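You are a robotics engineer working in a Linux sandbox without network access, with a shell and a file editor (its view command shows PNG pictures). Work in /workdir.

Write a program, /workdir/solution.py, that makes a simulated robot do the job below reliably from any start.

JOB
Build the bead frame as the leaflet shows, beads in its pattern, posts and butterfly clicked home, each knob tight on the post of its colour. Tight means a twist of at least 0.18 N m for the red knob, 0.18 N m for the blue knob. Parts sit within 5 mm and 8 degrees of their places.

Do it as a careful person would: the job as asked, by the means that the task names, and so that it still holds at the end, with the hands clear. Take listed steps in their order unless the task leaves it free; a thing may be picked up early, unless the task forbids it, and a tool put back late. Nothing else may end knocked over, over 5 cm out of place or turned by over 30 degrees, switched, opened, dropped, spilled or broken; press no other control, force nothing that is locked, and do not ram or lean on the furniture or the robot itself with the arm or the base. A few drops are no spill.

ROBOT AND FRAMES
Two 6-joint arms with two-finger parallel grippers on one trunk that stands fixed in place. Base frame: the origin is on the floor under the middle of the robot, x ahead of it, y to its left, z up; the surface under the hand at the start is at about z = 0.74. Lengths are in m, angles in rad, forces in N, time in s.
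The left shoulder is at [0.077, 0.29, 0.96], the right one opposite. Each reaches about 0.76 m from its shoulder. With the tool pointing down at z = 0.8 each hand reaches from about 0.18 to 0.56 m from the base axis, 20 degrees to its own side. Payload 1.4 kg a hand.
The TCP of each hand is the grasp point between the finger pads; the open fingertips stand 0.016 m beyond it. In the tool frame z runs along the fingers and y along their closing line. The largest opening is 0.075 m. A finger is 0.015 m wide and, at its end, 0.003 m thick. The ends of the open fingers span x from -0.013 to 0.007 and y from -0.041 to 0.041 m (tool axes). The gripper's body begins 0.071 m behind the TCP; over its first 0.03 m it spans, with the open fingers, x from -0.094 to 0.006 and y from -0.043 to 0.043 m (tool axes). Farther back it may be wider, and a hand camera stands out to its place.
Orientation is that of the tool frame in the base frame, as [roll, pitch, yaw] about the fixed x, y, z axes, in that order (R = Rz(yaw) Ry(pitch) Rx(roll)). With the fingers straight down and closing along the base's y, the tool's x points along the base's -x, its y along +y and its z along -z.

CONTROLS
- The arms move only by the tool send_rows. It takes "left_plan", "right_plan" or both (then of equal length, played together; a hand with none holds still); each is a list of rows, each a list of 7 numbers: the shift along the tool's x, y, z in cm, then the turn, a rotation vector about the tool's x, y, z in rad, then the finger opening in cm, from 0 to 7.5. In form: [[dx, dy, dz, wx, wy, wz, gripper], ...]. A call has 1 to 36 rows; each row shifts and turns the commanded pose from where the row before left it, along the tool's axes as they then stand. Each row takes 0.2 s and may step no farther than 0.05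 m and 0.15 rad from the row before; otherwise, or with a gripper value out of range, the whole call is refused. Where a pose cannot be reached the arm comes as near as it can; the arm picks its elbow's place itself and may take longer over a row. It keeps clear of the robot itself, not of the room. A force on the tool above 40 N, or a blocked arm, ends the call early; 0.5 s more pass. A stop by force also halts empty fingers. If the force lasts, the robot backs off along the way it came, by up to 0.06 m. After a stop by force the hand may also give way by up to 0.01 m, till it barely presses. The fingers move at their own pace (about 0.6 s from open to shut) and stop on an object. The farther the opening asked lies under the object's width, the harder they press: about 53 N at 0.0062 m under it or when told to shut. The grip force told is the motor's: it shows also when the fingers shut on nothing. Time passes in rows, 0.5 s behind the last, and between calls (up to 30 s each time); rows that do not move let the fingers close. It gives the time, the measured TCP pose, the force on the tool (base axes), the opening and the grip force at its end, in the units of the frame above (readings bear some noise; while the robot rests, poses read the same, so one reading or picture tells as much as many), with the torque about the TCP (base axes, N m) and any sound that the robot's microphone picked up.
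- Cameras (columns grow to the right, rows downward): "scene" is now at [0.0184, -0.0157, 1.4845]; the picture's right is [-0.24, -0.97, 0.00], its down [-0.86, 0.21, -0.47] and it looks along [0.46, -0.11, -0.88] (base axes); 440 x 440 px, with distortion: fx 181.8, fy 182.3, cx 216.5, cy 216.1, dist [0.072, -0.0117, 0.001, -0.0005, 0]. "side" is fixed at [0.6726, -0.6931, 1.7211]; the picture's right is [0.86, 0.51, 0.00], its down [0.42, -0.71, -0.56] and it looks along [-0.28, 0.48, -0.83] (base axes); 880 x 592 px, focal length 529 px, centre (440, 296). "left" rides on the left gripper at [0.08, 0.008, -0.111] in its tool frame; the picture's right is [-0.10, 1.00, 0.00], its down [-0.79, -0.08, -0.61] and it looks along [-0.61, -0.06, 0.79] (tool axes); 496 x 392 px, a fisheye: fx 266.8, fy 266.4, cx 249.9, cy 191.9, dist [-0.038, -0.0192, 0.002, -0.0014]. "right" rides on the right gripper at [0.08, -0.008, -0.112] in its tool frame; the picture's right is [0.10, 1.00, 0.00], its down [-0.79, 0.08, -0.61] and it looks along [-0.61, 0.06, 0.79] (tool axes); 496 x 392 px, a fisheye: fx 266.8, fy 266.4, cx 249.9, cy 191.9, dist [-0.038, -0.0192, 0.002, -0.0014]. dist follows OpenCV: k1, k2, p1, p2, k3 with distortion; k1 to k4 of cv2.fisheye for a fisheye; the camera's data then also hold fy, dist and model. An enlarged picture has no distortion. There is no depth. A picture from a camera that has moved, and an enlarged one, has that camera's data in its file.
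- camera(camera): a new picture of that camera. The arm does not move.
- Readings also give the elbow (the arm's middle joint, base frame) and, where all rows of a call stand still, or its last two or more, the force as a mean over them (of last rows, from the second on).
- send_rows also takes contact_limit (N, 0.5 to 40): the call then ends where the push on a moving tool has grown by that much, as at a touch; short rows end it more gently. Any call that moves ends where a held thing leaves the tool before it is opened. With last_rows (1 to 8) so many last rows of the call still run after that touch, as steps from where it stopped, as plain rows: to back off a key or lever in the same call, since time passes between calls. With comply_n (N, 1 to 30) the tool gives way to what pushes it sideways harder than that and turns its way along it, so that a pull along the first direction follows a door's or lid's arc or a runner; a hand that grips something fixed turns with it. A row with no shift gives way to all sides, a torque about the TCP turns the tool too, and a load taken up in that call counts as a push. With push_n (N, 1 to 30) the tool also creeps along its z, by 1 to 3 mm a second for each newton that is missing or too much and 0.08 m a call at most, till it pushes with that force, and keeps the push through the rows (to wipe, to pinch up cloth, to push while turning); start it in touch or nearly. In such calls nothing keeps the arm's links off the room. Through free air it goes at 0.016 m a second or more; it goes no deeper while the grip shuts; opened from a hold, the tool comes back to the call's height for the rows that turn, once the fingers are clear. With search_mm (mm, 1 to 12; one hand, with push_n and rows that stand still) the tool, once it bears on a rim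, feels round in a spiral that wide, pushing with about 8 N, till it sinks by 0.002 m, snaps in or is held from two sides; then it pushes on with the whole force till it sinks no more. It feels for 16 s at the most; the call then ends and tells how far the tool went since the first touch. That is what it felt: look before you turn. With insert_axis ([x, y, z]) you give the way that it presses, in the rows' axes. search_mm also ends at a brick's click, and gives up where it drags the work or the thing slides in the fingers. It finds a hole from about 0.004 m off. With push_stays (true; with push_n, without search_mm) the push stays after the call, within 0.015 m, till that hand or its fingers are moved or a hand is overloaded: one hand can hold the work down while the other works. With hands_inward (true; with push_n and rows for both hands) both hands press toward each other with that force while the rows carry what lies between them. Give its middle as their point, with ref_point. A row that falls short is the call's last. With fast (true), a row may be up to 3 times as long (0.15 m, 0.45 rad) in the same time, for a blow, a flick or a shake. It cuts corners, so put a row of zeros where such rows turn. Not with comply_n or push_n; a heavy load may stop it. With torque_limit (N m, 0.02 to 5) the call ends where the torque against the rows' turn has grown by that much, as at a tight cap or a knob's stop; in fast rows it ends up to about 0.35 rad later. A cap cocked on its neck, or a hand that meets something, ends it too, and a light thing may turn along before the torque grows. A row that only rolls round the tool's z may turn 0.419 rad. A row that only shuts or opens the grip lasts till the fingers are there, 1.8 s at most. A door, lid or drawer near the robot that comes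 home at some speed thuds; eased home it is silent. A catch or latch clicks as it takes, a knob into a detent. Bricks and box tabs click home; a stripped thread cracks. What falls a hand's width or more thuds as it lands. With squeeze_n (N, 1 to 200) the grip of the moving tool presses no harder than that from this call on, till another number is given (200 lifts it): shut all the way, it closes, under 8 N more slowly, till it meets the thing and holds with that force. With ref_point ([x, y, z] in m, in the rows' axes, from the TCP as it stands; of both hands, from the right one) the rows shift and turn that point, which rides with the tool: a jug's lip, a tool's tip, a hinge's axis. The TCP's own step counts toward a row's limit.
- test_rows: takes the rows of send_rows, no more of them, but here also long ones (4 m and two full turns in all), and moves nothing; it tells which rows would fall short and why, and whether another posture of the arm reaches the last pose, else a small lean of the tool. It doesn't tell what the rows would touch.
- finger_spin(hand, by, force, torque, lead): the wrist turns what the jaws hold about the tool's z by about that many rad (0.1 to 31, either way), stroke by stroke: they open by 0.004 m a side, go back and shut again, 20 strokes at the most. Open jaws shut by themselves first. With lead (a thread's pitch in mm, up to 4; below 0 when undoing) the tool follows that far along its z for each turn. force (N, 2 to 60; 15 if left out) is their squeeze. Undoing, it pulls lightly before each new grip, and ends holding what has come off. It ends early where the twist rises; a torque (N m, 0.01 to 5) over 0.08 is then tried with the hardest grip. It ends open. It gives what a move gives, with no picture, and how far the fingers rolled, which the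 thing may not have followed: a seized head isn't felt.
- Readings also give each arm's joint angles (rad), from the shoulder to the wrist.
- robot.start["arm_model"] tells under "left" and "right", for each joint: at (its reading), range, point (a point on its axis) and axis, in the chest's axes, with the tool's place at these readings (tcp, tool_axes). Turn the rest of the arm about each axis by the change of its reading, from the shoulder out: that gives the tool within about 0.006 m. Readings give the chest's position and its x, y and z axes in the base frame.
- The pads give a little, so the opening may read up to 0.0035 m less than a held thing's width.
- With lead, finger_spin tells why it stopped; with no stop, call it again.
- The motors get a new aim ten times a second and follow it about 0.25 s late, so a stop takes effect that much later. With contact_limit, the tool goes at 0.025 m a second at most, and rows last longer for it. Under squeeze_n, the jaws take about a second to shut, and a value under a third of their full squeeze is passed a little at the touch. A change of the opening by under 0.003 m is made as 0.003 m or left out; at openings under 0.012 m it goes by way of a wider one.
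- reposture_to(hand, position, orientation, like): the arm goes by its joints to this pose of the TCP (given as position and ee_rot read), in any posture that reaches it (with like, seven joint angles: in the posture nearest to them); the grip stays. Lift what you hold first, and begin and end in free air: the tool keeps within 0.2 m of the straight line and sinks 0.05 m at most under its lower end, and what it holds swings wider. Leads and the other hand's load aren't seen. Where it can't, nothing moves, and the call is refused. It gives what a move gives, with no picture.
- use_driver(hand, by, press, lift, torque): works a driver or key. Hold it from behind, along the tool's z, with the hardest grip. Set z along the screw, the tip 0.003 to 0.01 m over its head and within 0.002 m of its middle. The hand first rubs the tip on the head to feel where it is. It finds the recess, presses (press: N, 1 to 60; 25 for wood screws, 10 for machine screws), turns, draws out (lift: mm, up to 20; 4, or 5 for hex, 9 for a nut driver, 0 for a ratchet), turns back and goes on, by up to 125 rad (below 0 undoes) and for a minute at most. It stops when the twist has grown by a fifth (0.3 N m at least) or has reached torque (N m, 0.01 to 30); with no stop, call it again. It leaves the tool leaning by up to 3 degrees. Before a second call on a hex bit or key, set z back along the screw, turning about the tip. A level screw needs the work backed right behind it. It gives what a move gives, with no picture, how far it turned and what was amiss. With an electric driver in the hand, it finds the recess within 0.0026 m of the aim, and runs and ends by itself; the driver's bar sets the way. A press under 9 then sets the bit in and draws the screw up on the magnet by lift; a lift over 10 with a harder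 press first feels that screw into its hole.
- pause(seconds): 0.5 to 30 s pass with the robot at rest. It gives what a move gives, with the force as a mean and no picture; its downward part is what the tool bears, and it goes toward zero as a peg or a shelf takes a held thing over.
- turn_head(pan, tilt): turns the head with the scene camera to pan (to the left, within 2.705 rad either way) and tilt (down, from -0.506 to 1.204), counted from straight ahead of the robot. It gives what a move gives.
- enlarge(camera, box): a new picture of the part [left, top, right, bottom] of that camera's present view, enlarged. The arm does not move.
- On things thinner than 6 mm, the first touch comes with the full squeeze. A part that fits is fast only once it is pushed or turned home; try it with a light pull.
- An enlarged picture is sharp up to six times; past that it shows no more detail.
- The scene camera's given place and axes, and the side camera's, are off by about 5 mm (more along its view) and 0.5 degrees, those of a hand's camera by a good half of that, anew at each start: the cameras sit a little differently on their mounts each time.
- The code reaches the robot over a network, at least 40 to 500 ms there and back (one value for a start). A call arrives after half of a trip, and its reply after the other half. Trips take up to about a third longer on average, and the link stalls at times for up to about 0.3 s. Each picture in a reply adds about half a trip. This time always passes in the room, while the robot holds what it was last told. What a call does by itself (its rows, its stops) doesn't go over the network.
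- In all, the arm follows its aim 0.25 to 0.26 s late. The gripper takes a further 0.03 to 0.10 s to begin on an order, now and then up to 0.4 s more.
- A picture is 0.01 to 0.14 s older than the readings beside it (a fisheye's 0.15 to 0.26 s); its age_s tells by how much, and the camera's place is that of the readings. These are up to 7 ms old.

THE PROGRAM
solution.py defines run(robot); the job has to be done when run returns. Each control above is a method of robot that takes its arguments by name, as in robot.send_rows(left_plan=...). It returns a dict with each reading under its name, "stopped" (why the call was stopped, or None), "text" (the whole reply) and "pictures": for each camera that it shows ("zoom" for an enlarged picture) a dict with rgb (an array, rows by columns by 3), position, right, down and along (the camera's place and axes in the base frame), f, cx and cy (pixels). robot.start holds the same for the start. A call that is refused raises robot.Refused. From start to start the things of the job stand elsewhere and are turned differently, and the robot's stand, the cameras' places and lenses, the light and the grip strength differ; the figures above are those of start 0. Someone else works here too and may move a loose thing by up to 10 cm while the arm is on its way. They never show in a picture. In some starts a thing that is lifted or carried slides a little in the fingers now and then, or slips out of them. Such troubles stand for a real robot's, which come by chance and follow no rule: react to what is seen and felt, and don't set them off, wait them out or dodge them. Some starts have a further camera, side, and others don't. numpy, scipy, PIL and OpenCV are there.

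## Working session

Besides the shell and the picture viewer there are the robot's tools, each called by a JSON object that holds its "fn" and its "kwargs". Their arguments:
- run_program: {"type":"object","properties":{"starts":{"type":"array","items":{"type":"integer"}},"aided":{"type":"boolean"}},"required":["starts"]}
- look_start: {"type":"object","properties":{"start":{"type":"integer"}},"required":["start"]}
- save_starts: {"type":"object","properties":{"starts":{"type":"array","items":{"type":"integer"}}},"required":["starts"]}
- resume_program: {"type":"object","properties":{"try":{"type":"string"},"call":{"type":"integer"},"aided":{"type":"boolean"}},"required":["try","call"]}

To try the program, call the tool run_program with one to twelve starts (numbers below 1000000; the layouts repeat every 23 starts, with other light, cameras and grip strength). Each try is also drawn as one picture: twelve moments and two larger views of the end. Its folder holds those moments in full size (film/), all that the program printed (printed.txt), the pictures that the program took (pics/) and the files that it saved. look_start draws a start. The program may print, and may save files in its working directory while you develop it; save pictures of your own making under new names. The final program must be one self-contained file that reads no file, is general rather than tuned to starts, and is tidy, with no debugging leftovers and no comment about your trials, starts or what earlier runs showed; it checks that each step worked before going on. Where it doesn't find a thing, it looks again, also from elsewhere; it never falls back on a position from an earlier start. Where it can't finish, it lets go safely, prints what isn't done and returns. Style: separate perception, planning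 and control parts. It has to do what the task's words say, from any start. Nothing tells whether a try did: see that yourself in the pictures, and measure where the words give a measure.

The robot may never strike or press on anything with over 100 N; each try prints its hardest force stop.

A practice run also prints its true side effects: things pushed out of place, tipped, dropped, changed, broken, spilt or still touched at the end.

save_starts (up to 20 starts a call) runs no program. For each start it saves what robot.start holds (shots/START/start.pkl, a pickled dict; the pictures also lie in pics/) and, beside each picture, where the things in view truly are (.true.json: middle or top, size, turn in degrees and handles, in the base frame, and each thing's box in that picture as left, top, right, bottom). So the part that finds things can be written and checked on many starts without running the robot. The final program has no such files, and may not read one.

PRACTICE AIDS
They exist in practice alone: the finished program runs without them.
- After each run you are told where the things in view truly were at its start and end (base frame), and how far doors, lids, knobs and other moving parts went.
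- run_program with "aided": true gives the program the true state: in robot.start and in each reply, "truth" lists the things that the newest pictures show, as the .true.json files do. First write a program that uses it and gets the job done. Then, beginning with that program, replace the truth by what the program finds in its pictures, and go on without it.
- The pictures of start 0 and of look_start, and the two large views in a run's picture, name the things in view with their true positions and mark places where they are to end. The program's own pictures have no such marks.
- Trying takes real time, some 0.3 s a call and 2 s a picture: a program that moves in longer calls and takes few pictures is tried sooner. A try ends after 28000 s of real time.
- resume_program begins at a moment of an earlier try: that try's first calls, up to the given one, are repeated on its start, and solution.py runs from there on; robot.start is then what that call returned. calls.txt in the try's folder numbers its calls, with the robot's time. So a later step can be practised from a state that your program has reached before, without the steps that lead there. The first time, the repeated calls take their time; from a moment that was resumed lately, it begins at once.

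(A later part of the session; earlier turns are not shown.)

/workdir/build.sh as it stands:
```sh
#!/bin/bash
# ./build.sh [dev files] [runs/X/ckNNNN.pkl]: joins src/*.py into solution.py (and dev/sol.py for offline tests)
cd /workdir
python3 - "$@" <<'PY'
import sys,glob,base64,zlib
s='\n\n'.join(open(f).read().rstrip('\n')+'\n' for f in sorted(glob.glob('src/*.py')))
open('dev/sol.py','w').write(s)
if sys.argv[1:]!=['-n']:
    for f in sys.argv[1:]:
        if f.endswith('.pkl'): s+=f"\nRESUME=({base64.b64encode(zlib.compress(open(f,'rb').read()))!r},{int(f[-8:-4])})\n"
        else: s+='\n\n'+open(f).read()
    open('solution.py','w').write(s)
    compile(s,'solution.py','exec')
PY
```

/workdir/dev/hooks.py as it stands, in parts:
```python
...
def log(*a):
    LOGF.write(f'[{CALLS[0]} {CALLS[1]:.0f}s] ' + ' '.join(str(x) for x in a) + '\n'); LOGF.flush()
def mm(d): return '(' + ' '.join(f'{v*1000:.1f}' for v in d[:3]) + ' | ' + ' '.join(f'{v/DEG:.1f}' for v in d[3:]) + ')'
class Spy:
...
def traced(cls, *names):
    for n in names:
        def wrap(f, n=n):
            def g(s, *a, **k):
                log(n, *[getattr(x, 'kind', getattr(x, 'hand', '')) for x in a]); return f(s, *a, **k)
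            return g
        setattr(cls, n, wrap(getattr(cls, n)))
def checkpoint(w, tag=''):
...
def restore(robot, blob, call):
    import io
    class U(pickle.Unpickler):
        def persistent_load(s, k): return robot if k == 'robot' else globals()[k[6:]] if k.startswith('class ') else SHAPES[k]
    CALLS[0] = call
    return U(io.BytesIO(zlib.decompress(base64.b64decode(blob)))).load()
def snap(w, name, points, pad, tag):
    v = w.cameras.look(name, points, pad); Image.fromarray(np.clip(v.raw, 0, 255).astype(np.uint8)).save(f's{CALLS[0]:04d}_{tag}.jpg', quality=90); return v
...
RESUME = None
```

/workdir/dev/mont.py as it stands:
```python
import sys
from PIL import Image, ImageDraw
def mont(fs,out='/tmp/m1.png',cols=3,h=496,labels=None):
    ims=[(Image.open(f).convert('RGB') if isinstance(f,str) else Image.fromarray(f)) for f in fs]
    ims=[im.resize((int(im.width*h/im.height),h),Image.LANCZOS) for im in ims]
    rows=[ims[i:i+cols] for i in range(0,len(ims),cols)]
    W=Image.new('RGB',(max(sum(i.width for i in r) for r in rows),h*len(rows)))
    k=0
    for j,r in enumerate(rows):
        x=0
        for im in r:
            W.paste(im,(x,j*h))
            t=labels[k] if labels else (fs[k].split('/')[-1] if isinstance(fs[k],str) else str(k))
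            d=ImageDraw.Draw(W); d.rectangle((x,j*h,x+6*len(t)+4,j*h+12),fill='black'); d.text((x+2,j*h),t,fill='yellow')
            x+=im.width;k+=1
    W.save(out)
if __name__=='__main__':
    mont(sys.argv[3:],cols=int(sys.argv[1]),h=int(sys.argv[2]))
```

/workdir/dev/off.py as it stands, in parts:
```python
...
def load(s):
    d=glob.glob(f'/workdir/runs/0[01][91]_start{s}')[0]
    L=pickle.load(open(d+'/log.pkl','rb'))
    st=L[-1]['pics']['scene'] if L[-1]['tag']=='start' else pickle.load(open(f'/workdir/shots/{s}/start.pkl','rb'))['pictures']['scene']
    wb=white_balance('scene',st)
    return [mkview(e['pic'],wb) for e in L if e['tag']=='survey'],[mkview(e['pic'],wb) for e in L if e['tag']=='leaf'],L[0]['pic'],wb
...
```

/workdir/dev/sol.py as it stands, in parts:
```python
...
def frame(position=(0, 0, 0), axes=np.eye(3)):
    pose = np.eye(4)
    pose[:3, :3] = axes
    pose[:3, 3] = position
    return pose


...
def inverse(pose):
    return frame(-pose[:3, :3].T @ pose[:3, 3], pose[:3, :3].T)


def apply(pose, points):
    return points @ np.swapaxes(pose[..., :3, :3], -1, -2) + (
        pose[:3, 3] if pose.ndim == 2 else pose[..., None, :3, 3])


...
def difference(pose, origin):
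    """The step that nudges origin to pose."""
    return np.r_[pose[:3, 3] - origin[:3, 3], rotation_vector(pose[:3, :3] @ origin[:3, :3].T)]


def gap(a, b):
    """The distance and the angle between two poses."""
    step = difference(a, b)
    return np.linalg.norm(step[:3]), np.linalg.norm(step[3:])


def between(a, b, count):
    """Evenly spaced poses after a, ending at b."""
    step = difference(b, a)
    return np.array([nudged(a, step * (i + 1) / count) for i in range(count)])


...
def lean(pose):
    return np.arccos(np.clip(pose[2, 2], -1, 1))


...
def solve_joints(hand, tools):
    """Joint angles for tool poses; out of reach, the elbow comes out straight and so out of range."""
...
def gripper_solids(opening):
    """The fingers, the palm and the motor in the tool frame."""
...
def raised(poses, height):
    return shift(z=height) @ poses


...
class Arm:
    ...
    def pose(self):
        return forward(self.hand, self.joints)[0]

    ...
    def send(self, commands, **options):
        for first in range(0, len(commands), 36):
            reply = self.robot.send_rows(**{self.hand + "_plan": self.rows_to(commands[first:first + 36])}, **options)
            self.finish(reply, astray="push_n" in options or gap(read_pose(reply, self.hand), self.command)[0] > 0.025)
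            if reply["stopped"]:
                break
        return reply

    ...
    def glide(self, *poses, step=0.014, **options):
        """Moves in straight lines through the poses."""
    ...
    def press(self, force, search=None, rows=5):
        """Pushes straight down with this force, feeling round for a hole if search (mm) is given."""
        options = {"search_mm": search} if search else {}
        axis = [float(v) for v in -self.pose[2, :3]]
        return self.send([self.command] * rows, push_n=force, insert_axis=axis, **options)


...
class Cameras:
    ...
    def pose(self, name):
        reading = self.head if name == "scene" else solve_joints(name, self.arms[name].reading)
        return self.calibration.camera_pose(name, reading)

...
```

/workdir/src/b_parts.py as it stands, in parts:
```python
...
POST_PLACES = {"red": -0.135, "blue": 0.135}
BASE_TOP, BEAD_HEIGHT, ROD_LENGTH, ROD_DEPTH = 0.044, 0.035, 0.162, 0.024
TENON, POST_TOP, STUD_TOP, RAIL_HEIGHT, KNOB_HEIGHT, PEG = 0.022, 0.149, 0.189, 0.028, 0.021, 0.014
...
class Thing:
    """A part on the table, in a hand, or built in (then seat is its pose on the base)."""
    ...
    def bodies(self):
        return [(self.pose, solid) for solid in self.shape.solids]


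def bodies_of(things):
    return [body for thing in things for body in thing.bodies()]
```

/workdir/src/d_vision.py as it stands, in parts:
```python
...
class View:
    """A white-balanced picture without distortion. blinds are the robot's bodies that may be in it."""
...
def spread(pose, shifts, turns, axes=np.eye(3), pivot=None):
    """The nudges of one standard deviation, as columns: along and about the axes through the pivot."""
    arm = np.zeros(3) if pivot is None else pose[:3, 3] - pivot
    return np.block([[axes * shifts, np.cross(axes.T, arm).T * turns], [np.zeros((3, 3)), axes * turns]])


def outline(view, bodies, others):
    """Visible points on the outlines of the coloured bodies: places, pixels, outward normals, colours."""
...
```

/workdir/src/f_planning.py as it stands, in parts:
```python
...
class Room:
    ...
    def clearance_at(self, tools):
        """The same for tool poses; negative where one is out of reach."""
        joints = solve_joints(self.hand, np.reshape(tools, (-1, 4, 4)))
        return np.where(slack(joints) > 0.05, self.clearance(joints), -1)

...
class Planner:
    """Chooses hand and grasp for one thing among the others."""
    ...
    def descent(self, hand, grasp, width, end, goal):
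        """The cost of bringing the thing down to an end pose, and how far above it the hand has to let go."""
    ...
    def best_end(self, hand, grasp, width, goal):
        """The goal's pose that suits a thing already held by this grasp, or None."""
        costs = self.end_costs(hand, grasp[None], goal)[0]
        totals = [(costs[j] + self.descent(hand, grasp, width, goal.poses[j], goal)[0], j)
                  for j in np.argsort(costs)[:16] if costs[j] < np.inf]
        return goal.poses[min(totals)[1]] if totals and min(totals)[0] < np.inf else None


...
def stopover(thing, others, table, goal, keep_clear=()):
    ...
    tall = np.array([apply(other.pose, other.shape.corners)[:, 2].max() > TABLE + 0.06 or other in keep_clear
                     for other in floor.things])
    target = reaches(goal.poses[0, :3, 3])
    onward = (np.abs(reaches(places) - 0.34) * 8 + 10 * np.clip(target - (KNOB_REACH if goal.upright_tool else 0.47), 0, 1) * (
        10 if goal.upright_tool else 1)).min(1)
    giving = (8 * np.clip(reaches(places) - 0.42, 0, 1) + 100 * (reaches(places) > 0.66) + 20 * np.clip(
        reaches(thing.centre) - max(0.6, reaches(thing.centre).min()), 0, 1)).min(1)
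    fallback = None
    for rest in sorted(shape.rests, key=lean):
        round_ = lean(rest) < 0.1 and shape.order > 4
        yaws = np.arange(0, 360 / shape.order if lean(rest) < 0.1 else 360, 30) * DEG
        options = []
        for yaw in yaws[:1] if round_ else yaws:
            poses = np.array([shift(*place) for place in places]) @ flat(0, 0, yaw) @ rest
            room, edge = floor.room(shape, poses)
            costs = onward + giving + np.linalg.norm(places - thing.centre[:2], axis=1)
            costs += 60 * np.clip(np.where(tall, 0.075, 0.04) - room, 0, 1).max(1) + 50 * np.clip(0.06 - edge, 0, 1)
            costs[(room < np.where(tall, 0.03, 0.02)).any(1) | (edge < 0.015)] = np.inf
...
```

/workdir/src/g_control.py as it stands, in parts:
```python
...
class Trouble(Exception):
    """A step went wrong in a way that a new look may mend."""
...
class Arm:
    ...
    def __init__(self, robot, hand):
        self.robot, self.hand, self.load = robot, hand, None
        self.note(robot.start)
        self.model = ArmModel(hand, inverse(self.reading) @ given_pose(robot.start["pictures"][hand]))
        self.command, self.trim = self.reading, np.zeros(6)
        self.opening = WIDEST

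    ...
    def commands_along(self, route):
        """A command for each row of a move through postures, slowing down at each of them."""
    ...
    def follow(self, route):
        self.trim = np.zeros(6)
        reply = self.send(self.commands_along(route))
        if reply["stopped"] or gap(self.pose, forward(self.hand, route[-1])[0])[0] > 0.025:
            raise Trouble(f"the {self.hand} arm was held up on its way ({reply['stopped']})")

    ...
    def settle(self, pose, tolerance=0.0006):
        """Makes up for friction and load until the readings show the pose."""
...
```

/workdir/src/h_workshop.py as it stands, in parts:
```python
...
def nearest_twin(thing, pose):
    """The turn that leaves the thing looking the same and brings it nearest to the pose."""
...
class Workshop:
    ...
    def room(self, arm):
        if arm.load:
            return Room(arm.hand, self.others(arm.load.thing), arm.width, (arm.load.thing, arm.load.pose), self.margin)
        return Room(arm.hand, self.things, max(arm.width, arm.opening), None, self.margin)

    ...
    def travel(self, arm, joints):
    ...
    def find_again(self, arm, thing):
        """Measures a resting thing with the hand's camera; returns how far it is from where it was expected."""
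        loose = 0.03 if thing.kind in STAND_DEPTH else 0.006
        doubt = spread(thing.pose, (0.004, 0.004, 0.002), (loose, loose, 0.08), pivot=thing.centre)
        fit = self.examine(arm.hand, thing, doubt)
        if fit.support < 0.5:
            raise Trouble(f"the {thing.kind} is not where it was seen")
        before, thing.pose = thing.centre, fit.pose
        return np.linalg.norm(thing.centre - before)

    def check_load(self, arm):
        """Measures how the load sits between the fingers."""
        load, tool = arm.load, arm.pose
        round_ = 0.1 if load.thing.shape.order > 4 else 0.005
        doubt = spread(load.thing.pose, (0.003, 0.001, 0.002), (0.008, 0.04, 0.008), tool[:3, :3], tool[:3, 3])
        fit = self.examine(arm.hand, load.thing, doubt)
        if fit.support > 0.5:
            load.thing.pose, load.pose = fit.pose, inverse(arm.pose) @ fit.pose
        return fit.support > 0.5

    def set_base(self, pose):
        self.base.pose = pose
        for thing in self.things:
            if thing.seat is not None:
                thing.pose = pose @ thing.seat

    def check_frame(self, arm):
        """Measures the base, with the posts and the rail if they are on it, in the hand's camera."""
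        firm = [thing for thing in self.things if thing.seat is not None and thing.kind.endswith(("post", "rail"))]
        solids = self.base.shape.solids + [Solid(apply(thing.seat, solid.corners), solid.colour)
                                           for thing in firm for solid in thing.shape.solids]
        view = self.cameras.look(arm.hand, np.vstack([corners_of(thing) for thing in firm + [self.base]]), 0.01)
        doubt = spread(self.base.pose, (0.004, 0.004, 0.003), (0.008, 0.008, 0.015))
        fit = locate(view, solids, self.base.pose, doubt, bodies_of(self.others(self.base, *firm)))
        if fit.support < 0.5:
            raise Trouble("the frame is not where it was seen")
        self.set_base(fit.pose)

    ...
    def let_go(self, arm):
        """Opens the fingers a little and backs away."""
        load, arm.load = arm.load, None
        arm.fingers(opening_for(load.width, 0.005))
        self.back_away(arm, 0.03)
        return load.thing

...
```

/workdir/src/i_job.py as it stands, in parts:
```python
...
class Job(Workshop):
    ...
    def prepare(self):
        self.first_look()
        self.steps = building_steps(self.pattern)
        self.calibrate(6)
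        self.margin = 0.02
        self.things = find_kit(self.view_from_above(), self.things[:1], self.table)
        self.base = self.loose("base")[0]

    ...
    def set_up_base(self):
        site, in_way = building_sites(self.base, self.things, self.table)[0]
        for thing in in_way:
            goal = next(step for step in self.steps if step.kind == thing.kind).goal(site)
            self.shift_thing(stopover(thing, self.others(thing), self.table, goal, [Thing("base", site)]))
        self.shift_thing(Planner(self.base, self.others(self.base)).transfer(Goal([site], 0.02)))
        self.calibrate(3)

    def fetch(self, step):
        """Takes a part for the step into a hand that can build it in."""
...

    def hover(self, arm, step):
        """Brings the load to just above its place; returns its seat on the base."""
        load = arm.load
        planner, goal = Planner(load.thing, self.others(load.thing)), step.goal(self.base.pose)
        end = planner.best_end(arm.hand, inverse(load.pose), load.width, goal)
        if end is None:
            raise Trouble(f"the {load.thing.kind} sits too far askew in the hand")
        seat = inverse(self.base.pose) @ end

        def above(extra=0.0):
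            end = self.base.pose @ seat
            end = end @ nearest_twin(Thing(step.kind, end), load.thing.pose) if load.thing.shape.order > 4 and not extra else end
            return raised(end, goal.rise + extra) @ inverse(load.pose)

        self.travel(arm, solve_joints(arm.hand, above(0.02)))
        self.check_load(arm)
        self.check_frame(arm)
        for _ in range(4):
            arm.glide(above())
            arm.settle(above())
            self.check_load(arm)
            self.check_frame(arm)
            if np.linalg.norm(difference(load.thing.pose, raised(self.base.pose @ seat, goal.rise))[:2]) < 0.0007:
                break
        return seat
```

View /tmp/m1.png

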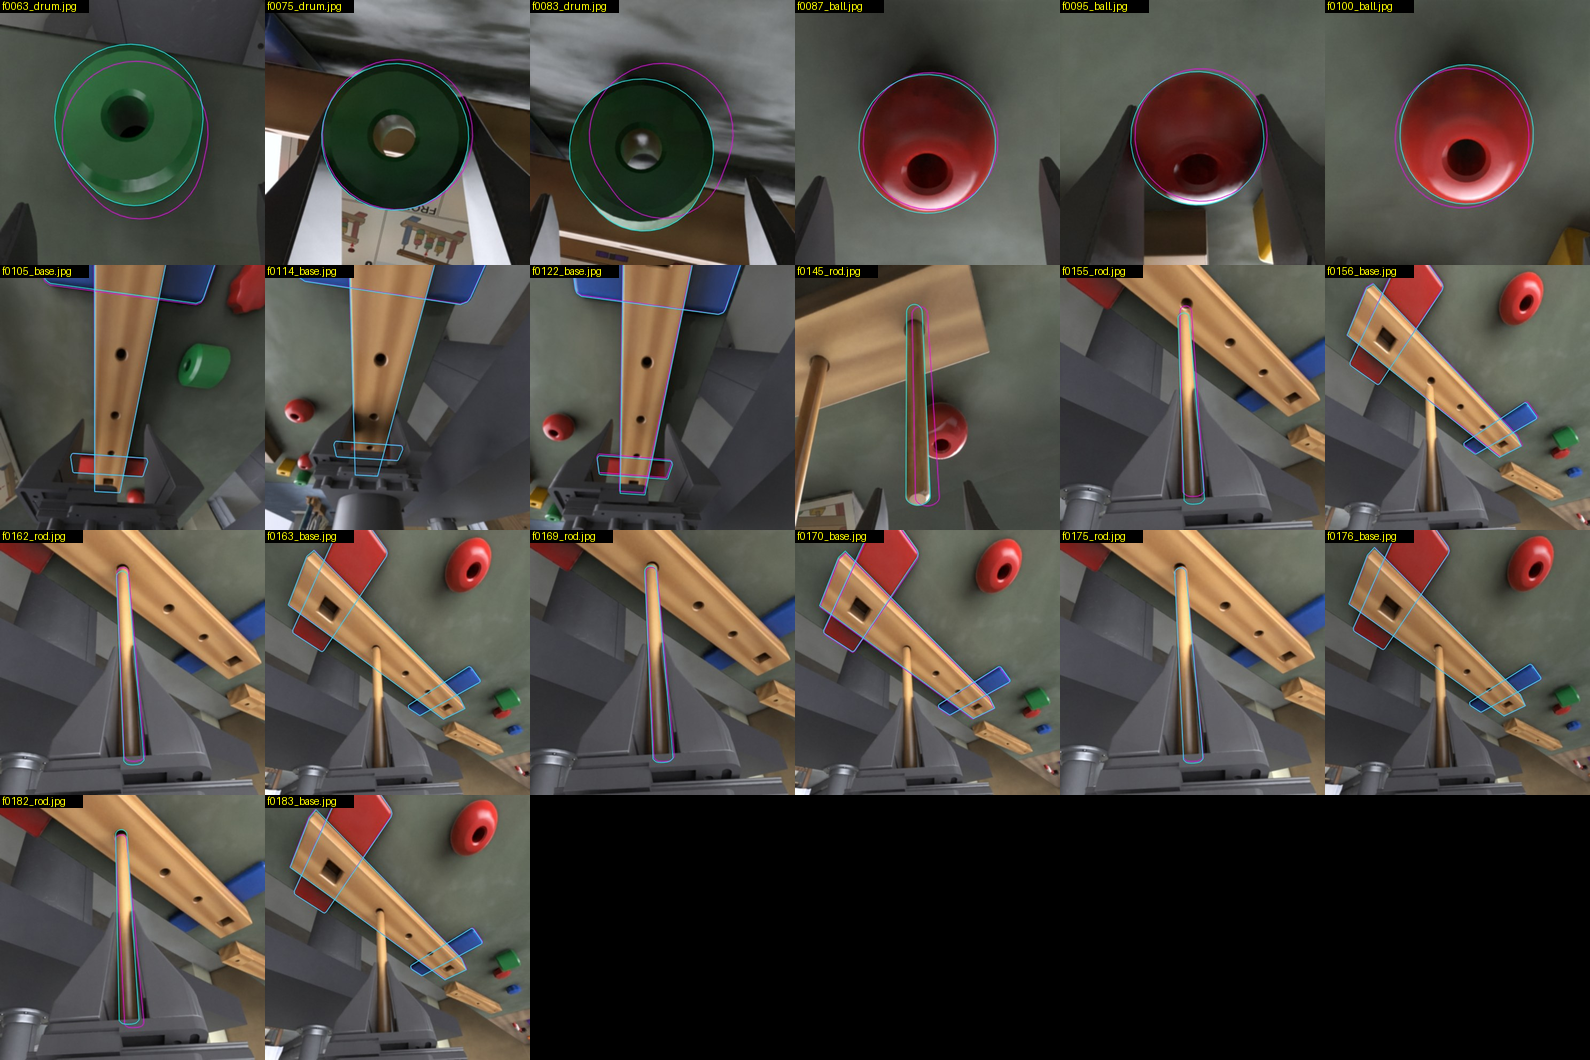

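```bash
cd /workdir
cat > dev/exp3.py <<'E'
def run(robot):
    try:
        w = restore(Spy(robot), *RESUME); arm=w.arms['left']; h=arm.pose
        def rep(tag,r=None): log(tag, mm(difference(arm.pose,h)), 'cmd-read', mm(difference(arm.command,arm.reading)), r and r['left_ft_force'])
        tip=lambda:apply(arm.load.thing.pose,np.array([[0,0,0.],[0,0,.02]]))
        rep('start',arm.robot.pause(seconds=.5)); snap(w,'left',tip(),.02,'a')
        for d in (.004,.008,.014):
            r=arm.glide(raised(h,-d),step=.004); rep(f'down{d}',r); snap(w,'left',tip(),.02,'a')
        r=arm.press(10,5); rep('search',r); log(r['text']); snap(w,'left',tip(),.03,'a')
        r=arm.send([arm.command]*2); rep('still',r)
        r=arm.press(15); rep('press',r); log(r['text']); snap(w,'left',tip(),.03,'a')
        r=arm.send([arm.command]*2); rep('still',r)
        t=w.let_go(arm); rep('away')
        w.check_frame(arm); t.pose=w.base.pose@w.seat; w.find_again(arm,t); log(mm(difference(inverse(w.base.pose)@t.pose,w.seat)))
    except Exception:
        log(traceback.format_exc()); print(traceback.format_exc()[-600:])
E
./build.sh dev/hooks.py dev/exp3.py runs/014_start0/ck0183.pkl; tail -1 runs/014_start0/calls.txt
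```

```text
183 291.5 s enlarge
```

{"fn": "resume_program", "kwargs": {"try": "014_start0", "call": 183}}

```text
start 0: the program ran to its end; ended at 321 s after 25 calls; force stops 0; side effects: none; picture: runs/015_start0/film.png
truly, at the start (base frame, m): frame base middle [0.468, -0.183, 0.762], turned -91.0 degrees; wooden rod middle [0.537, 0.181, 0.827], turned 177.0 degrees; wooden rod middle [0.534, 0.116, 0.827], turned 177.0 degrees; wooden rod middle [0.531, 0.051, 0.827], turned 177.0 degrees; ball bead middle [0.288, -0.102, 0.757], turned -140.0 degrees; ball bead middle [0.399, 0.05, 0.757], turned -10.0 degrees; ball bead middle [0.624, 0.166, 0.757], turned -168.0 degrees; cube bead middle [0.289, 0.246, 0.757], turned -87.0 degrees; cube bead middle [0.319, 0.364, 0.757], turned 53.0 degrees; cube bead middle [0.502, 0.268, 0.757], turned -24.0 degrees; drum bead middle [0.478, 0.343, 0.757], turned -124.0 degrees; drum bead middle [0.228, 0.032, 0.757], turned 132.0 degrees; drum bead middle [0.369, 0.294, 0.757], turned 169.0 degrees; top rail middle [0.247, -0.426, 0.754], turned -82.0 degrees; red post middle [0.524, -0.452, 0.843], turned -101.0 degrees; red knob middle [0.352, -0.306, 0.75], turned 63.0 degrees
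truly, at the end (base frame, m): frame base middle [0.276, 0.007, 0.762], turned -89.0 degrees; wooden rod middle [0.275, 0.071, 0.842], turned 57.0 degrees; wooden rod middle [0.534, 0.116, 0.827], turned 177.0 degrees; wooden rod middle [0.531, 0.051, 0.827], turned 177.0 degrees; ball bead middle [0.434, 0.225, 0.757], turned -144.0 degrees; ball bead middle [0.399, 0.05, 0.757], turned -10.0 degrees; ball bead middle [0.624, 0.166, 0.757], turned -168.0 degrees; cube bead middle [0.289, 0.246, 0.757], turned -87.0 degrees; cube bead middle [0.319, 0.364, 0.757], turned 53.0 degrees; cube bead middle [0.502, 0.268, 0.757], turned -24.0 degrees; drum bead middle [0.478, 0.343, 0.757], turned -124.0 degrees; drum bead middle [0.373, -0.24, 0.761], turned 88.0 degrees; drum bead middle [0.369, 0.294, 0.757], turned 169.0 degrees; top rail middle [0.247, -0.426, 0.754], turned -82.0 degrees; red post middle [0.524, -0.452, 0.843], turned -101.0 degrees; red knob middle [0.352, -0.306, 0.75], turned 63.0 degrees
```

```bash
cd /workdir/runs/015_start0 && cut -c1-600 log.txt; python3 ../../dev/mont.py 4 330 s0*.jpg f0*.jpg
```

```text
[184 293s]   call pause right {'seconds': 0.5} F [-0.2, 0.7, -0.2] w 0.0598 
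[184 293s] start (0.0 0.0 0.0 | 0.0 0.0 0.0) cmd-read (0.3 -0.6 2.0 | 0.2 0.0 -0.0) [-2.5, 2.4, -0.6]
[187 295s] down0.004 (-0.1 -0.0 -3.0 | 0.2 -0.1 -0.3) cmd-read (-0.8 -1.2 1.1 | -0.3 0.2 0.4) [1.6, 0.3, 1.6]
[190 297s] down0.008 (-0.7 -0.3 -6.8 | 0.2 -0.1 -0.3) cmd-read (-0.2 -0.9 0.9 | -0.3 0.2 0.4) [0.4, 1.6, 2.7]
[193 298s] down0.014 (-1.0 -0.8 -12.4 | -0.0 0.1 -0.3) cmd-read (0.1 -0.4 0.5 | -0.1 0.1 0.4) [-0.1, 1.5, 2.1]
[196 312s]   call send_rows left {'push_n': 10, 'search_mm': 5} F [0.7, -0.2, 1.1] w 0.0087 the left tool went since the first touch: [-0.0017, -0.0017, -0.0087] / stopped in row 5 (left hand): it sank and bears again, or is held from two sides; the commanded pose is now the measured one
[196 312s] search (-3.2 -2.8 -25.7 | 0.4 -0.7 -0.1) cmd-read (0.0 0.0 0.0 | 0.0 0.0 0.0) [0.7, -0.2, 1.1]
[196 312s] t: 311.6
left_position: [0.2805, 0.081, 0.8713]
left_ee_rot: [-3.128, 0.311, 0.824]
left_ft_force: [0.7, -0.2, 1.1]
left_mean force: [-0.23, 0.56, 9.46]
left_moment: [0.09, -0.08, -0.02]
left_width: 0.0087
left_finger_force: 52.8
left_joint angles: [0.752, 0.237, 0.0, 1.979, 0.937, 1.26, -1.567]
left_elbow: [0.12, 0.244, 1.2169]
right_position: [0.0631, -0.5215, 1.0207]
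right_ee_rot: [3.095, 0.077, 1.546]
right_ft_force: [-0.4, -0.4, -0.3]
right_mean force: [0.1, -0.38, -0.05]
right_moment: [-0.01, 0.02, -0.01]
right_width: 0.0598
right_finger_force: 0.0
right_joint angles: [-1.592, -0.084, 0.0, 1.733, 1.415, 1.525, 0.003]
right_elbow: [0.0601, -0.2981, 1.2231]
left joints allow a turn about the tool's z of: [0.349, -3.84]
the left tool went since the first touch: [-0.0017, -0.0017, -0.0087]
chest position: [-0.0, 0.0, 0.96]
chest axes: [[1.0, 0.0, 0.0], [0.0, 1.0, 0.0], [0.0, 0.0, 1.0]]
head pan, tilt: [-0.15, 0.998]
stopped in row 5 (left hand): it sank and bears again, or is held from two sides; the commanded pose is now the measured one
[199 314s] still (-3.2 -2.9 -25.7 | 0.4 -0.7 -0.1) cmd-read (0.0 0.1 0.0 | 0.0 0.0 0.0) [-0.8, 1.1, 0.6]
[200 315s]   call send_rows left {'push_n': 15} F [-0.7, -0.2, 16.5] w 0.0087 
[200 315s] press (-3.4 -2.3 -28.3 | 0.3 -0.7 -0.0) cmd-read (0.0 0.0 0.0 | 0.0 0.0 0.0) [-0.7, -0.2, 16.5]
[200 315s] t: 315.2
left_position: [0.2803, 0.0815, 0.8687]
left_ee_rot: [-3.129, 0.311, 0.826]
left_ft_force: [-0.7, -0.2, 16.5]
left_mean force: [0.18, 0.18, 14.11]
left_moment: [0.23, -0.07, -0.04]
left_width: 0.0087
left_finger_force: 52.8
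left_joint angles: [0.752, 0.237, 0.0, 1.99, 0.925, 1.26, -1.567]
left_elbow: [0.12, 0.244, 1.2169]
right_position: [0.0631, -0.5214, 1.0207]
right_ee_rot: [3.096, 0.075, 1.546]
right_ft_force: [-0.3, -0.6, 0.0]
right_mean force: [-0.03, -0.19, -0.14]
right_moment: [-0.01, -0.02, 0.03]
right_width: 0.0598
right_finger_force: 0.1
right_joint angles: [-1.592, -0.084, 0.0, 1.733, 1.415, 1.525, 0.002]
right_elbow: [0.0601, -0.2981, 1.2231]
left joints allow a turn about the tool's z of: [0.349, -3.84]
chest position: [-0.0001, 0.0, 0.96]
chest axes: [[1.0, 0.0, 0.0002], [0.0, 1.0, 0.0], [-0.0002, 0.0, 1.0]]
head pan, tilt: [-0.15, 0.998]
[203 317s] still (-3.2 -2.4 -29.0 | 0.3 -0.7 -0.0) cmd-read (-0.2 0.1 0.7 | 0.0 0.0 0.0) [-1.1, -0.2, 13.1]
[205 320s] away (10.6 15.8 30.5 | 0.7 -0.5 -0.1) cmd-read (-0.2 0.4 6.2 | -0.4 -0.2 0.0) None
[207 320s]   fit base (0.6 1.2 0.3 | -0.0 0.0 0.2) sup 0.96 n 273
[208 320s]   fit rod (-0.3 -0.5 1.6 | 0.0 -0.1 0.9) sup 1.00 n 102
[208 320s] (0.5 -0.3 1.6 | 0.1 0.0 0.9)
```

View /tmp/m1.png

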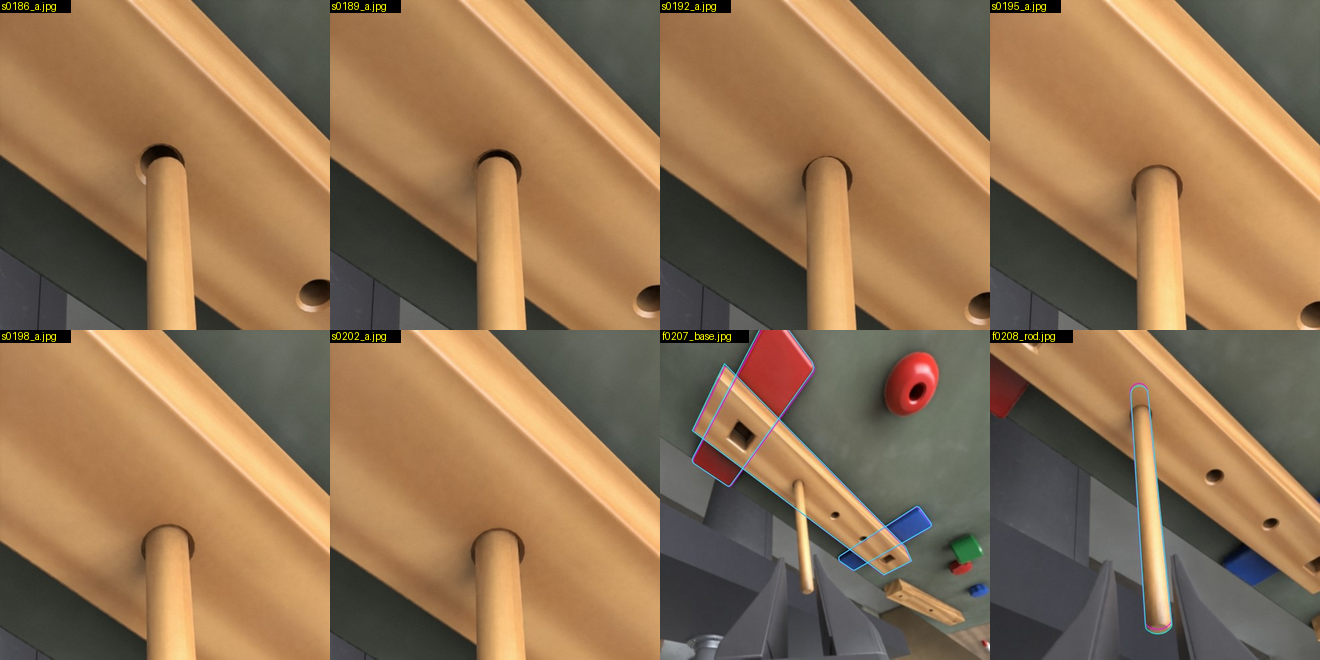

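```bash
cd /workdir && python3 - <<'E'
p='src/b_parts.py';s=open(p).read()
s=s.replace("0.044, 0.035, 0.162, 0.024","0.044, 0.035, 0.162, 0.023")
open(p,'w').write(s)
p='src/g_control.py';s=open(p).read()
s=s.replace('''        self.trim = np.zeros(6)
        reply = self.send(self.commands_along(route))''','''        self.command, self.trim = self.reading, np.zeros(6)
        reply = self.send(self.commands_along(route))''')
open(p,'w').write(s)

p='src/f_planning.py';s=open(p).read()
s=s.replace('''    for rest in sorted(shape.rests, key=lean):
''','''    for rest in sorted((rest for rest in shape.rests if lean(rest) < lean(thing.pose) + 0.5 or len(shape.rests) == 1), key=lean):
''')
s+='''

def showing_pose(room, mount, tool, load, things, across_base):
    """A pose near the tool's from which the camera sees the load against a background of another colour."""
    options = []
    for offset in (0, 0.04, -0.04, 0.065, -0.065):
        pose = frame(offset * across_base) @ tool
        if room.clearance_at(between(tool, pose, 6)).min() > 0.008:
            view = View(np.zeros((400, 400, 3)), 200, (200, 200), pose @ mount, [(pose, s) for s in gripper_solids(load.width)])
            points = outline(view, Thing(load.thing.kind, pose @ load.pose).bodies(), bodies_of(things) + view.blinds)[0]
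            low = points[:, 2] < (pose @ load.pose)[2, 3] + 0.02
            options.append(((len(points) + 5 * low.sum()) * (1 - 2 * abs(offset)), offset))
    return frame(max(options, default=(0, 0))[1] * across_base) @ tool
'''
open(p,'w').write(s)

p='src/h_workshop.py';s=open(p).read()
s=s.replace('''        round_ = 0.1 if load.thing.shape.order > 4 else 0.005
''','')
s=s.replace('''    def check_frame(self, arm):
        """Measures the base, with the posts and the rail if they are on it, in the hand's camera."""''','''    def check_frame(self, arm, doubt=1.0):
        """Measures the base, with the posts and the rail if they are on it, in the hand's camera."""''')
s=s.replace('''        doubt = spread(self.base.pose, (0.004, 0.004, 0.003), (0.008, 0.008, 0.015))
''','''        doubt = doubt * spread(self.base.pose, (0.004, 0.004, 0.003), (0.008, 0.008, 0.015))
''')
s=s.replace('''        if fit.support < 0.5:
            raise Trouble("the frame is not where it was seen")
        self.set_base(fit.pose)
''','''        found = fit.support > 0.55 and fit.seen > 25
        if found:
            self.set_base(fit.pose)
        return found
''')
open(p,'w').write(s)

p='src/i_job.py';s=open(p).read()
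a=s.index('    def hover(')
s=s[:a]+'''    def hover(self, arm, step):
        """Brings the load to just above its place; returns its seat on the base."""
        load, others = arm.load, self.others(arm.load.thing)
        goal = step.goal(self.base.pose)
        end = Planner(load.thing, others).best_end(arm.hand, inverse(load.pose), load.width, goal)
        if end is None:
            raise Trouble(f"the {load.thing.kind} sits too far askew in the hand")
        seat = inverse(self.base.pose) @ end

        def above(extra=0.0):
            return raised(self.base.pose @ seat, goal.rise + extra) @ inverse(load.pose)

        self.travel(arm, solve_joints(arm.hand, showing_pose(
            self.room(arm), arm.model.mount, above(0.016), load, others, self.base.pose[:3, 1])))
        planned = load.thing.pose
        self.check_load(arm)
        load.pose = load.pose @ nearest_twin(load.thing, planned)
        if not self.check_frame(arm):
            raise Trouble("the frame is not where it was seen")
        arm.glide(above(0.014), above())
        for _ in range(3):
            arm.settle(above())
            if not self.check_frame(arm, 0.4) or gap(above(), arm.pose)[0] < 0.001:
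                break
            arm.glide(above())
        return seat

    def lower(self, arm, distance, limit=8):
        """Moves straight down till something is in the way."""
        arm.glide(raised(arm.pose, -distance), step=0.005, contact_limit=limit)

    def insert(self, arm, step, seat):
        load = arm.load

        def height():
            return (inverse(self.base.pose @ step.seat) @ load.thing.pose)[2, 3] - (seat[2, 3] - step.seat[2, 3])

        goal = step.goal(self.base.pose)
        above = Planner(load.thing, self.others(load.thing)).descent(arm.hand, inverse(load.pose), load.width, self.base.pose @ seat, goal)[1]
        self.lower(arm, height() - above + (0.003 if above == 0 else 0))
        log('height', height(), 'above', above)
        if height() > step.depth - 0.006:
            arm.press(10, 5)
            log('height', height())
        if not step.slide:
            arm.press(30 if "post" in step.kind or step.kind == "butterfly" else 10)
            log('height', height())
            arm.press(1)
            log('height', height())

    def build(self, step):
        arm = self.fetch(step)
        checkpoint(self, 'fetched ' + step.kind)
        seat = self.hover(arm, step)
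        self.seat = seat
        checkpoint(self, 'hover ' + step.kind)
        self.insert(arm, step, seat)
        thing = arm.load.thing
        thing.seat = seat
        self.set_base(self.base.pose)
        self.let_go(arm)
        self.check_frame(arm)
        self.find_again(arm, thing)
        log('RESULT', step.kind, mm(difference(inverse(self.base.pose) @ thing.pose, seat)))
        self.set_base(self.base.pose)
        step.thing = thing
        checkpoint(self, 'built ' + step.kind)
'''
open(p,'w').write(s)
E
cat > dev/exp2.py <<'E'
traced(Workshop,'take','put_down','let_go')
traced(Job,'hover')
def run(robot):
    try:
        if RESUME: w = restore(Spy(robot), *RESUME)
        else:
            w = Job(Spy(robot)); w.prepare(); checkpoint(w,'prepared')
            w.set_up_base(); checkpoint(w,'base')
        for st in w.steps:
            if 'knob' in st.kind or 'rail' in st.kind: break
            if not hasattr(st,'thing'): w.build(st)
    except Exception:
        log(traceback.format_exc()); print(traceback.format_exc()[-600:])
E
./build.sh dev/hooks.py dev/exp2.py
```

```text
(no output)
```

{"fn": "run_program", "kwargs": {"starts": [0]}}

```text
start 0: the program ran to its end; ended at 318 s after 199 calls; force stops 0; side effects: none; picture: runs/016_start0/film.png
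truly, at the start (base frame, m): frame base middle [0.468, -0.183, 0.762], turned -91.0 degrees; wooden rod middle [0.537, 0.181, 0.827], turned 177.0 degrees; wooden rod middle [0.534, 0.116, 0.827], turned 177.0 degrees; wooden rod middle [0.531, 0.051, 0.827], turned 177.0 degrees; ball bead middle [0.288, -0.102, 0.757], turned -140.0 degrees; ball bead middle [0.399, 0.05, 0.757], turned -10.0 degrees; ball bead middle [0.624, 0.166, 0.757], turned -168.0 degrees; cube bead middle [0.289, 0.246, 0.757], turned -87.0 degrees; cube bead middle [0.319, 0.364, 0.757], turned 53.0 degrees; cube bead middle [0.502, 0.268, 0.757], turned -24.0 degrees; drum bead middle [0.478, 0.343, 0.757], turned -124.0 degrees; drum bead middle [0.228, 0.032, 0.757], turned 132.0 degrees; drum bead middle [0.369, 0.294, 0.757], turned 169.0 degrees; top rail middle [0.247, -0.426, 0.754], turned -82.0 degrees; red post middle [0.524, -0.452, 0.843], turned -101.0 degrees; red knob middle [0.352, -0.306, 0.75], turned 63.0 degrees
truly, at the end (base frame, m): frame base middle [0.277, 0.007, 0.762], turned -89.0 degrees; wooden rod middle [0.276, 0.071, 0.842], turned 57.0 degrees; wooden rod middle [0.534, 0.116, 0.827], turned 177.0 degrees; wooden rod middle [0.277, 0.007, 0.842], turned 176.0 degrees; ball bead middle [0.393, 0.364, 0.757], turned -141.0 degrees; ball bead middle [0.399, 0.05, 0.757], turned -10.0 degrees; ball bead middle [0.624, 0.166, 0.757], turned -168.0 degrees; cube bead middle [0.289, 0.246, 0.757], turned -87.0 degrees; cube bead middle [0.319, 0.364, 0.757], turned 53.0 degrees; cube bead middle [0.502, 0.268, 0.757], turned -24.0 degrees; drum bead middle [0.478, 0.343, 0.757], turned -124.0 degrees; drum bead middle [0.434, 0.226, 0.757], turned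 134.0 degrees; drum bead middle [0.369, 0.294, 0.757], turned 169.0 degrees; top rail middle [0.247, -0.426, 0.754], turned -82.0 degrees; red post middle [0.524, -0.452, 0.843], turned -101.0 degrees; red knob middle [0.352, -0.306, 0.75], turned 63.0 degrees
Traceback (most recent call last):
  File "solution.py", line 1971, in run
    if not hasattr(st,'thing'): w.build(st)
                                ~~~~~~~^^^^
  File "solution.py", line 1874, in build
    self.find_again(arm, thing)
    ~~~~~~~~~~~~~~~^^^^^^^^^^^^
  File "solution.py", line 1694, in find_again
    raise Trouble(f"the {thing.kind} is not where it was seen")
<run_path>.Trouble: the rod is not where it was seen
```

```bash
cd /workdir/runs/016_start0; sed -n '/CHECKPOINT base/,$p' log.txt | cut -c1-260 | head -60; python3 ../../dev/mont.py 6 265 $(ls f0*.jpg | tail -12)
```

```text
[135 236s] CHECKPOINT base
[135 236s] take left
[139 250s]   fit rod (-11.2 -0.7 2.8 | 0.7 2.7 -2.8) sup 0.98 n 97
[145 258s] CHECKPOINT fetched rod
[145 258s] hover left rod
[148 263s]   fit rod (-10.3 -9.7 -3.4 | -0.1 0.4 0.0) sup 1.00 n 54
[149 263s]   fit base (-0.4 -0.8 -0.1 | -0.3 0.4 -0.3) sup 0.96 n 253
[153 267s]   fit base (0.8 1.3 -0.7 | 0.1 0.0 0.2) sup 0.97 n 272
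[157 269s]   fit base (-0.1 0.4 0.3 | 0.0 0.0 0.0) sup 0.97 n 271
[163 274s]   fit base (-0.2 -0.8 0.0 | -0.0 -0.0 -0.1) sup 0.97 n 271
[164 276s] CHECKPOINT hover rod
[165 278s]   call send_rows left {'contact_limit': 8} F [-3.1, 2.3, -4.0] w 0.0087 stopped in row 7 (left hand): the force on the tool changed by as much as was asked; the commanded pose now lies on the row's line, as far along as the tool got
[165 278s] height 0.002795026891212117 above 0.0
[166 280s]   call send_rows left {'push_n': 10} F [0.4, -1.5, 9.2] w 0.0087 
[166 280s] height 0.0005639053778899519
[167 282s]   call send_rows left {'push_n': 1} F [0.9, -1.0, 4.6] w 0.0087 
[167 282s] height 0.0005643481291671484
[167 282s] let_go left
[171 285s]   fit base (0.8 2.1 -0.5 | 0.1 0.1 0.1) sup 0.99 n 283
[172 285s]   fit rod (-0.2 -0.4 0.8 | 0.1 -0.3 0.4) sup 0.95 n 100
[172 285s] RESULT rod (0.4 -0.2 0.8 | 0.3 0.1 0.4)
[172 285s] CHECKPOINT built rod
[172 285s] take left
[176 291s]   fit rod (-0.6 -3.9 4.3 | 0.2 -0.5 3.1) sup 0.97 n 36
[183 300s] CHECKPOINT fetched rod
[183 300s] hover left rod
[186 303s]   fit rod (-1.8 -0.8 0.8 | -0.4 0.4 0.0) sup 0.90 n 111
[187 303s]   fit base (0.3 -1.0 2.6 | -0.1 -0.7 -0.1) sup 0.97 n 186
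[191 307s]   fit base (0.3 -0.6 -0.1 | 0.0 -0.1 -0.0) sup 0.97 n 177
[191 307s] CHECKPOINT hover rod
[192 310s]   call send_rows left {'contact_limit': 8} F [-2.4, 2.7, 8.1] w 0.0087 
[192 310s] height -0.00034187647062901977 above 0.0
[193 311s]   call send_rows left {'push_n': 10} F [-2.7, -1.6, 12.5] w 0.0087 
[193 311s] height -0.0009419530179989519
[194 313s]   call send_rows left {'push_n': 1} F [-0.3, -4.6, 3.4] w 0.0087 
[194 313s] height 0.00014342095626704993
[194 313s] let_go left
[198 316s]   fit base (-0.4 0.2 0.6 | 0.0 -0.0 -0.1) sup 0.99 n 247
[199 316s]   fit rod (-0.4 -0.2 0.1 | 0.1 -0.2 -0.0) sup 0.00 n 0
[199 316s] Traceback (most recent call last):
  File "solution.py", line 1971, in run
    if not hasattr(st,'thing'): w.build(st)
                                ~~~~~~~^^^^
  File "solution.py", line 1874, in build
    self.find_again(arm, thing)
    ~~~~~~~~~~~~~~~^^^^^^^^^^^^
  File "solution.py", line 1694, in find_again
    raise Trouble(f"the {thing.kind} is not where it was seen")
<run_path>.Trouble: the rod is not where it was seen
```

View /tmp/m1.png

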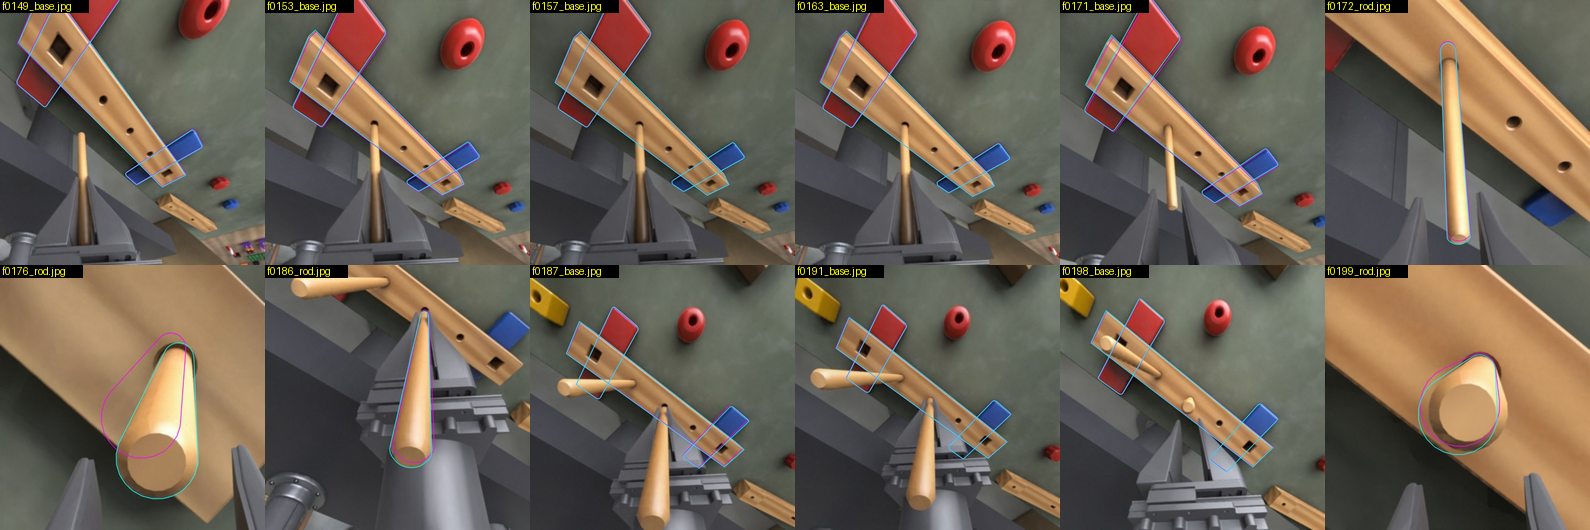

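```bash
cd /workdir && for d in runs/011_start*; do stat -c '%y %n' $d/printed.txt | cut -c12-19,36-; done; for f in runs/016_start0/ck*.pkl runs/016_start0/film.png; do stat -c '%y %n' $f | cut -c12-19,36-; done; ls -la --time-style=full-iso runs/016_start0/pics | awk '{print $7,$9}' | sed -n '4,8p;$p'; awk '{print $4}' runs/016_start0/calls.txt | sort | uniq -c; nproc; free -g | head -2
```

```text
15:08:30 runs/011_start23/printed.txt
15:08:48 runs/011_start36/printed.txt
15:08:45 runs/011_start37/printed.txt
15:08:16 runs/011_start38/printed.txt
15:08:48 runs/011_start39/printed.txt
15:08:32 runs/011_start40/printed.txt
15:08:32 runs/011_start41/printed.txt
15:08:14 runs/011_start42/printed.txt
15:08:15 runs/011_start43/printed.txt
15:08:16 runs/011_start44/printed.txt
15:08:31 runs/011_start45/printed.txt
15:52:41 runs/016_start0/ck0059.pkl
15:54:07 runs/016_start0/ck0135.pkl
15:54:16 runs/016_start0/ck0145.pkl
15:54:30 runs/016_start0/ck0164.pkl
15:54:37 runs/016_start0/ck0172.pkl
15:54:43 runs/016_start0/ck0183.pkl
15:54:50 runs/016_start0/ck0191.pkl
00:00:00 runs/016_start0/film.png
00:00:00.000000000 000_left.json
00:00:00.000000000 000_left.png
00:00:00.000000000 000_right.json
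00:00:00.000000000 000_right.png
00:00:00.000000000 000_scene.json
00:00:00.000000000 230_zoom.png
      1 camera
     90 enlarge
    107 send_rows
      1 turn_head
2
               total        used        free      shared  buff/cache   available
Mem:               3           0           3           0           0           3
```

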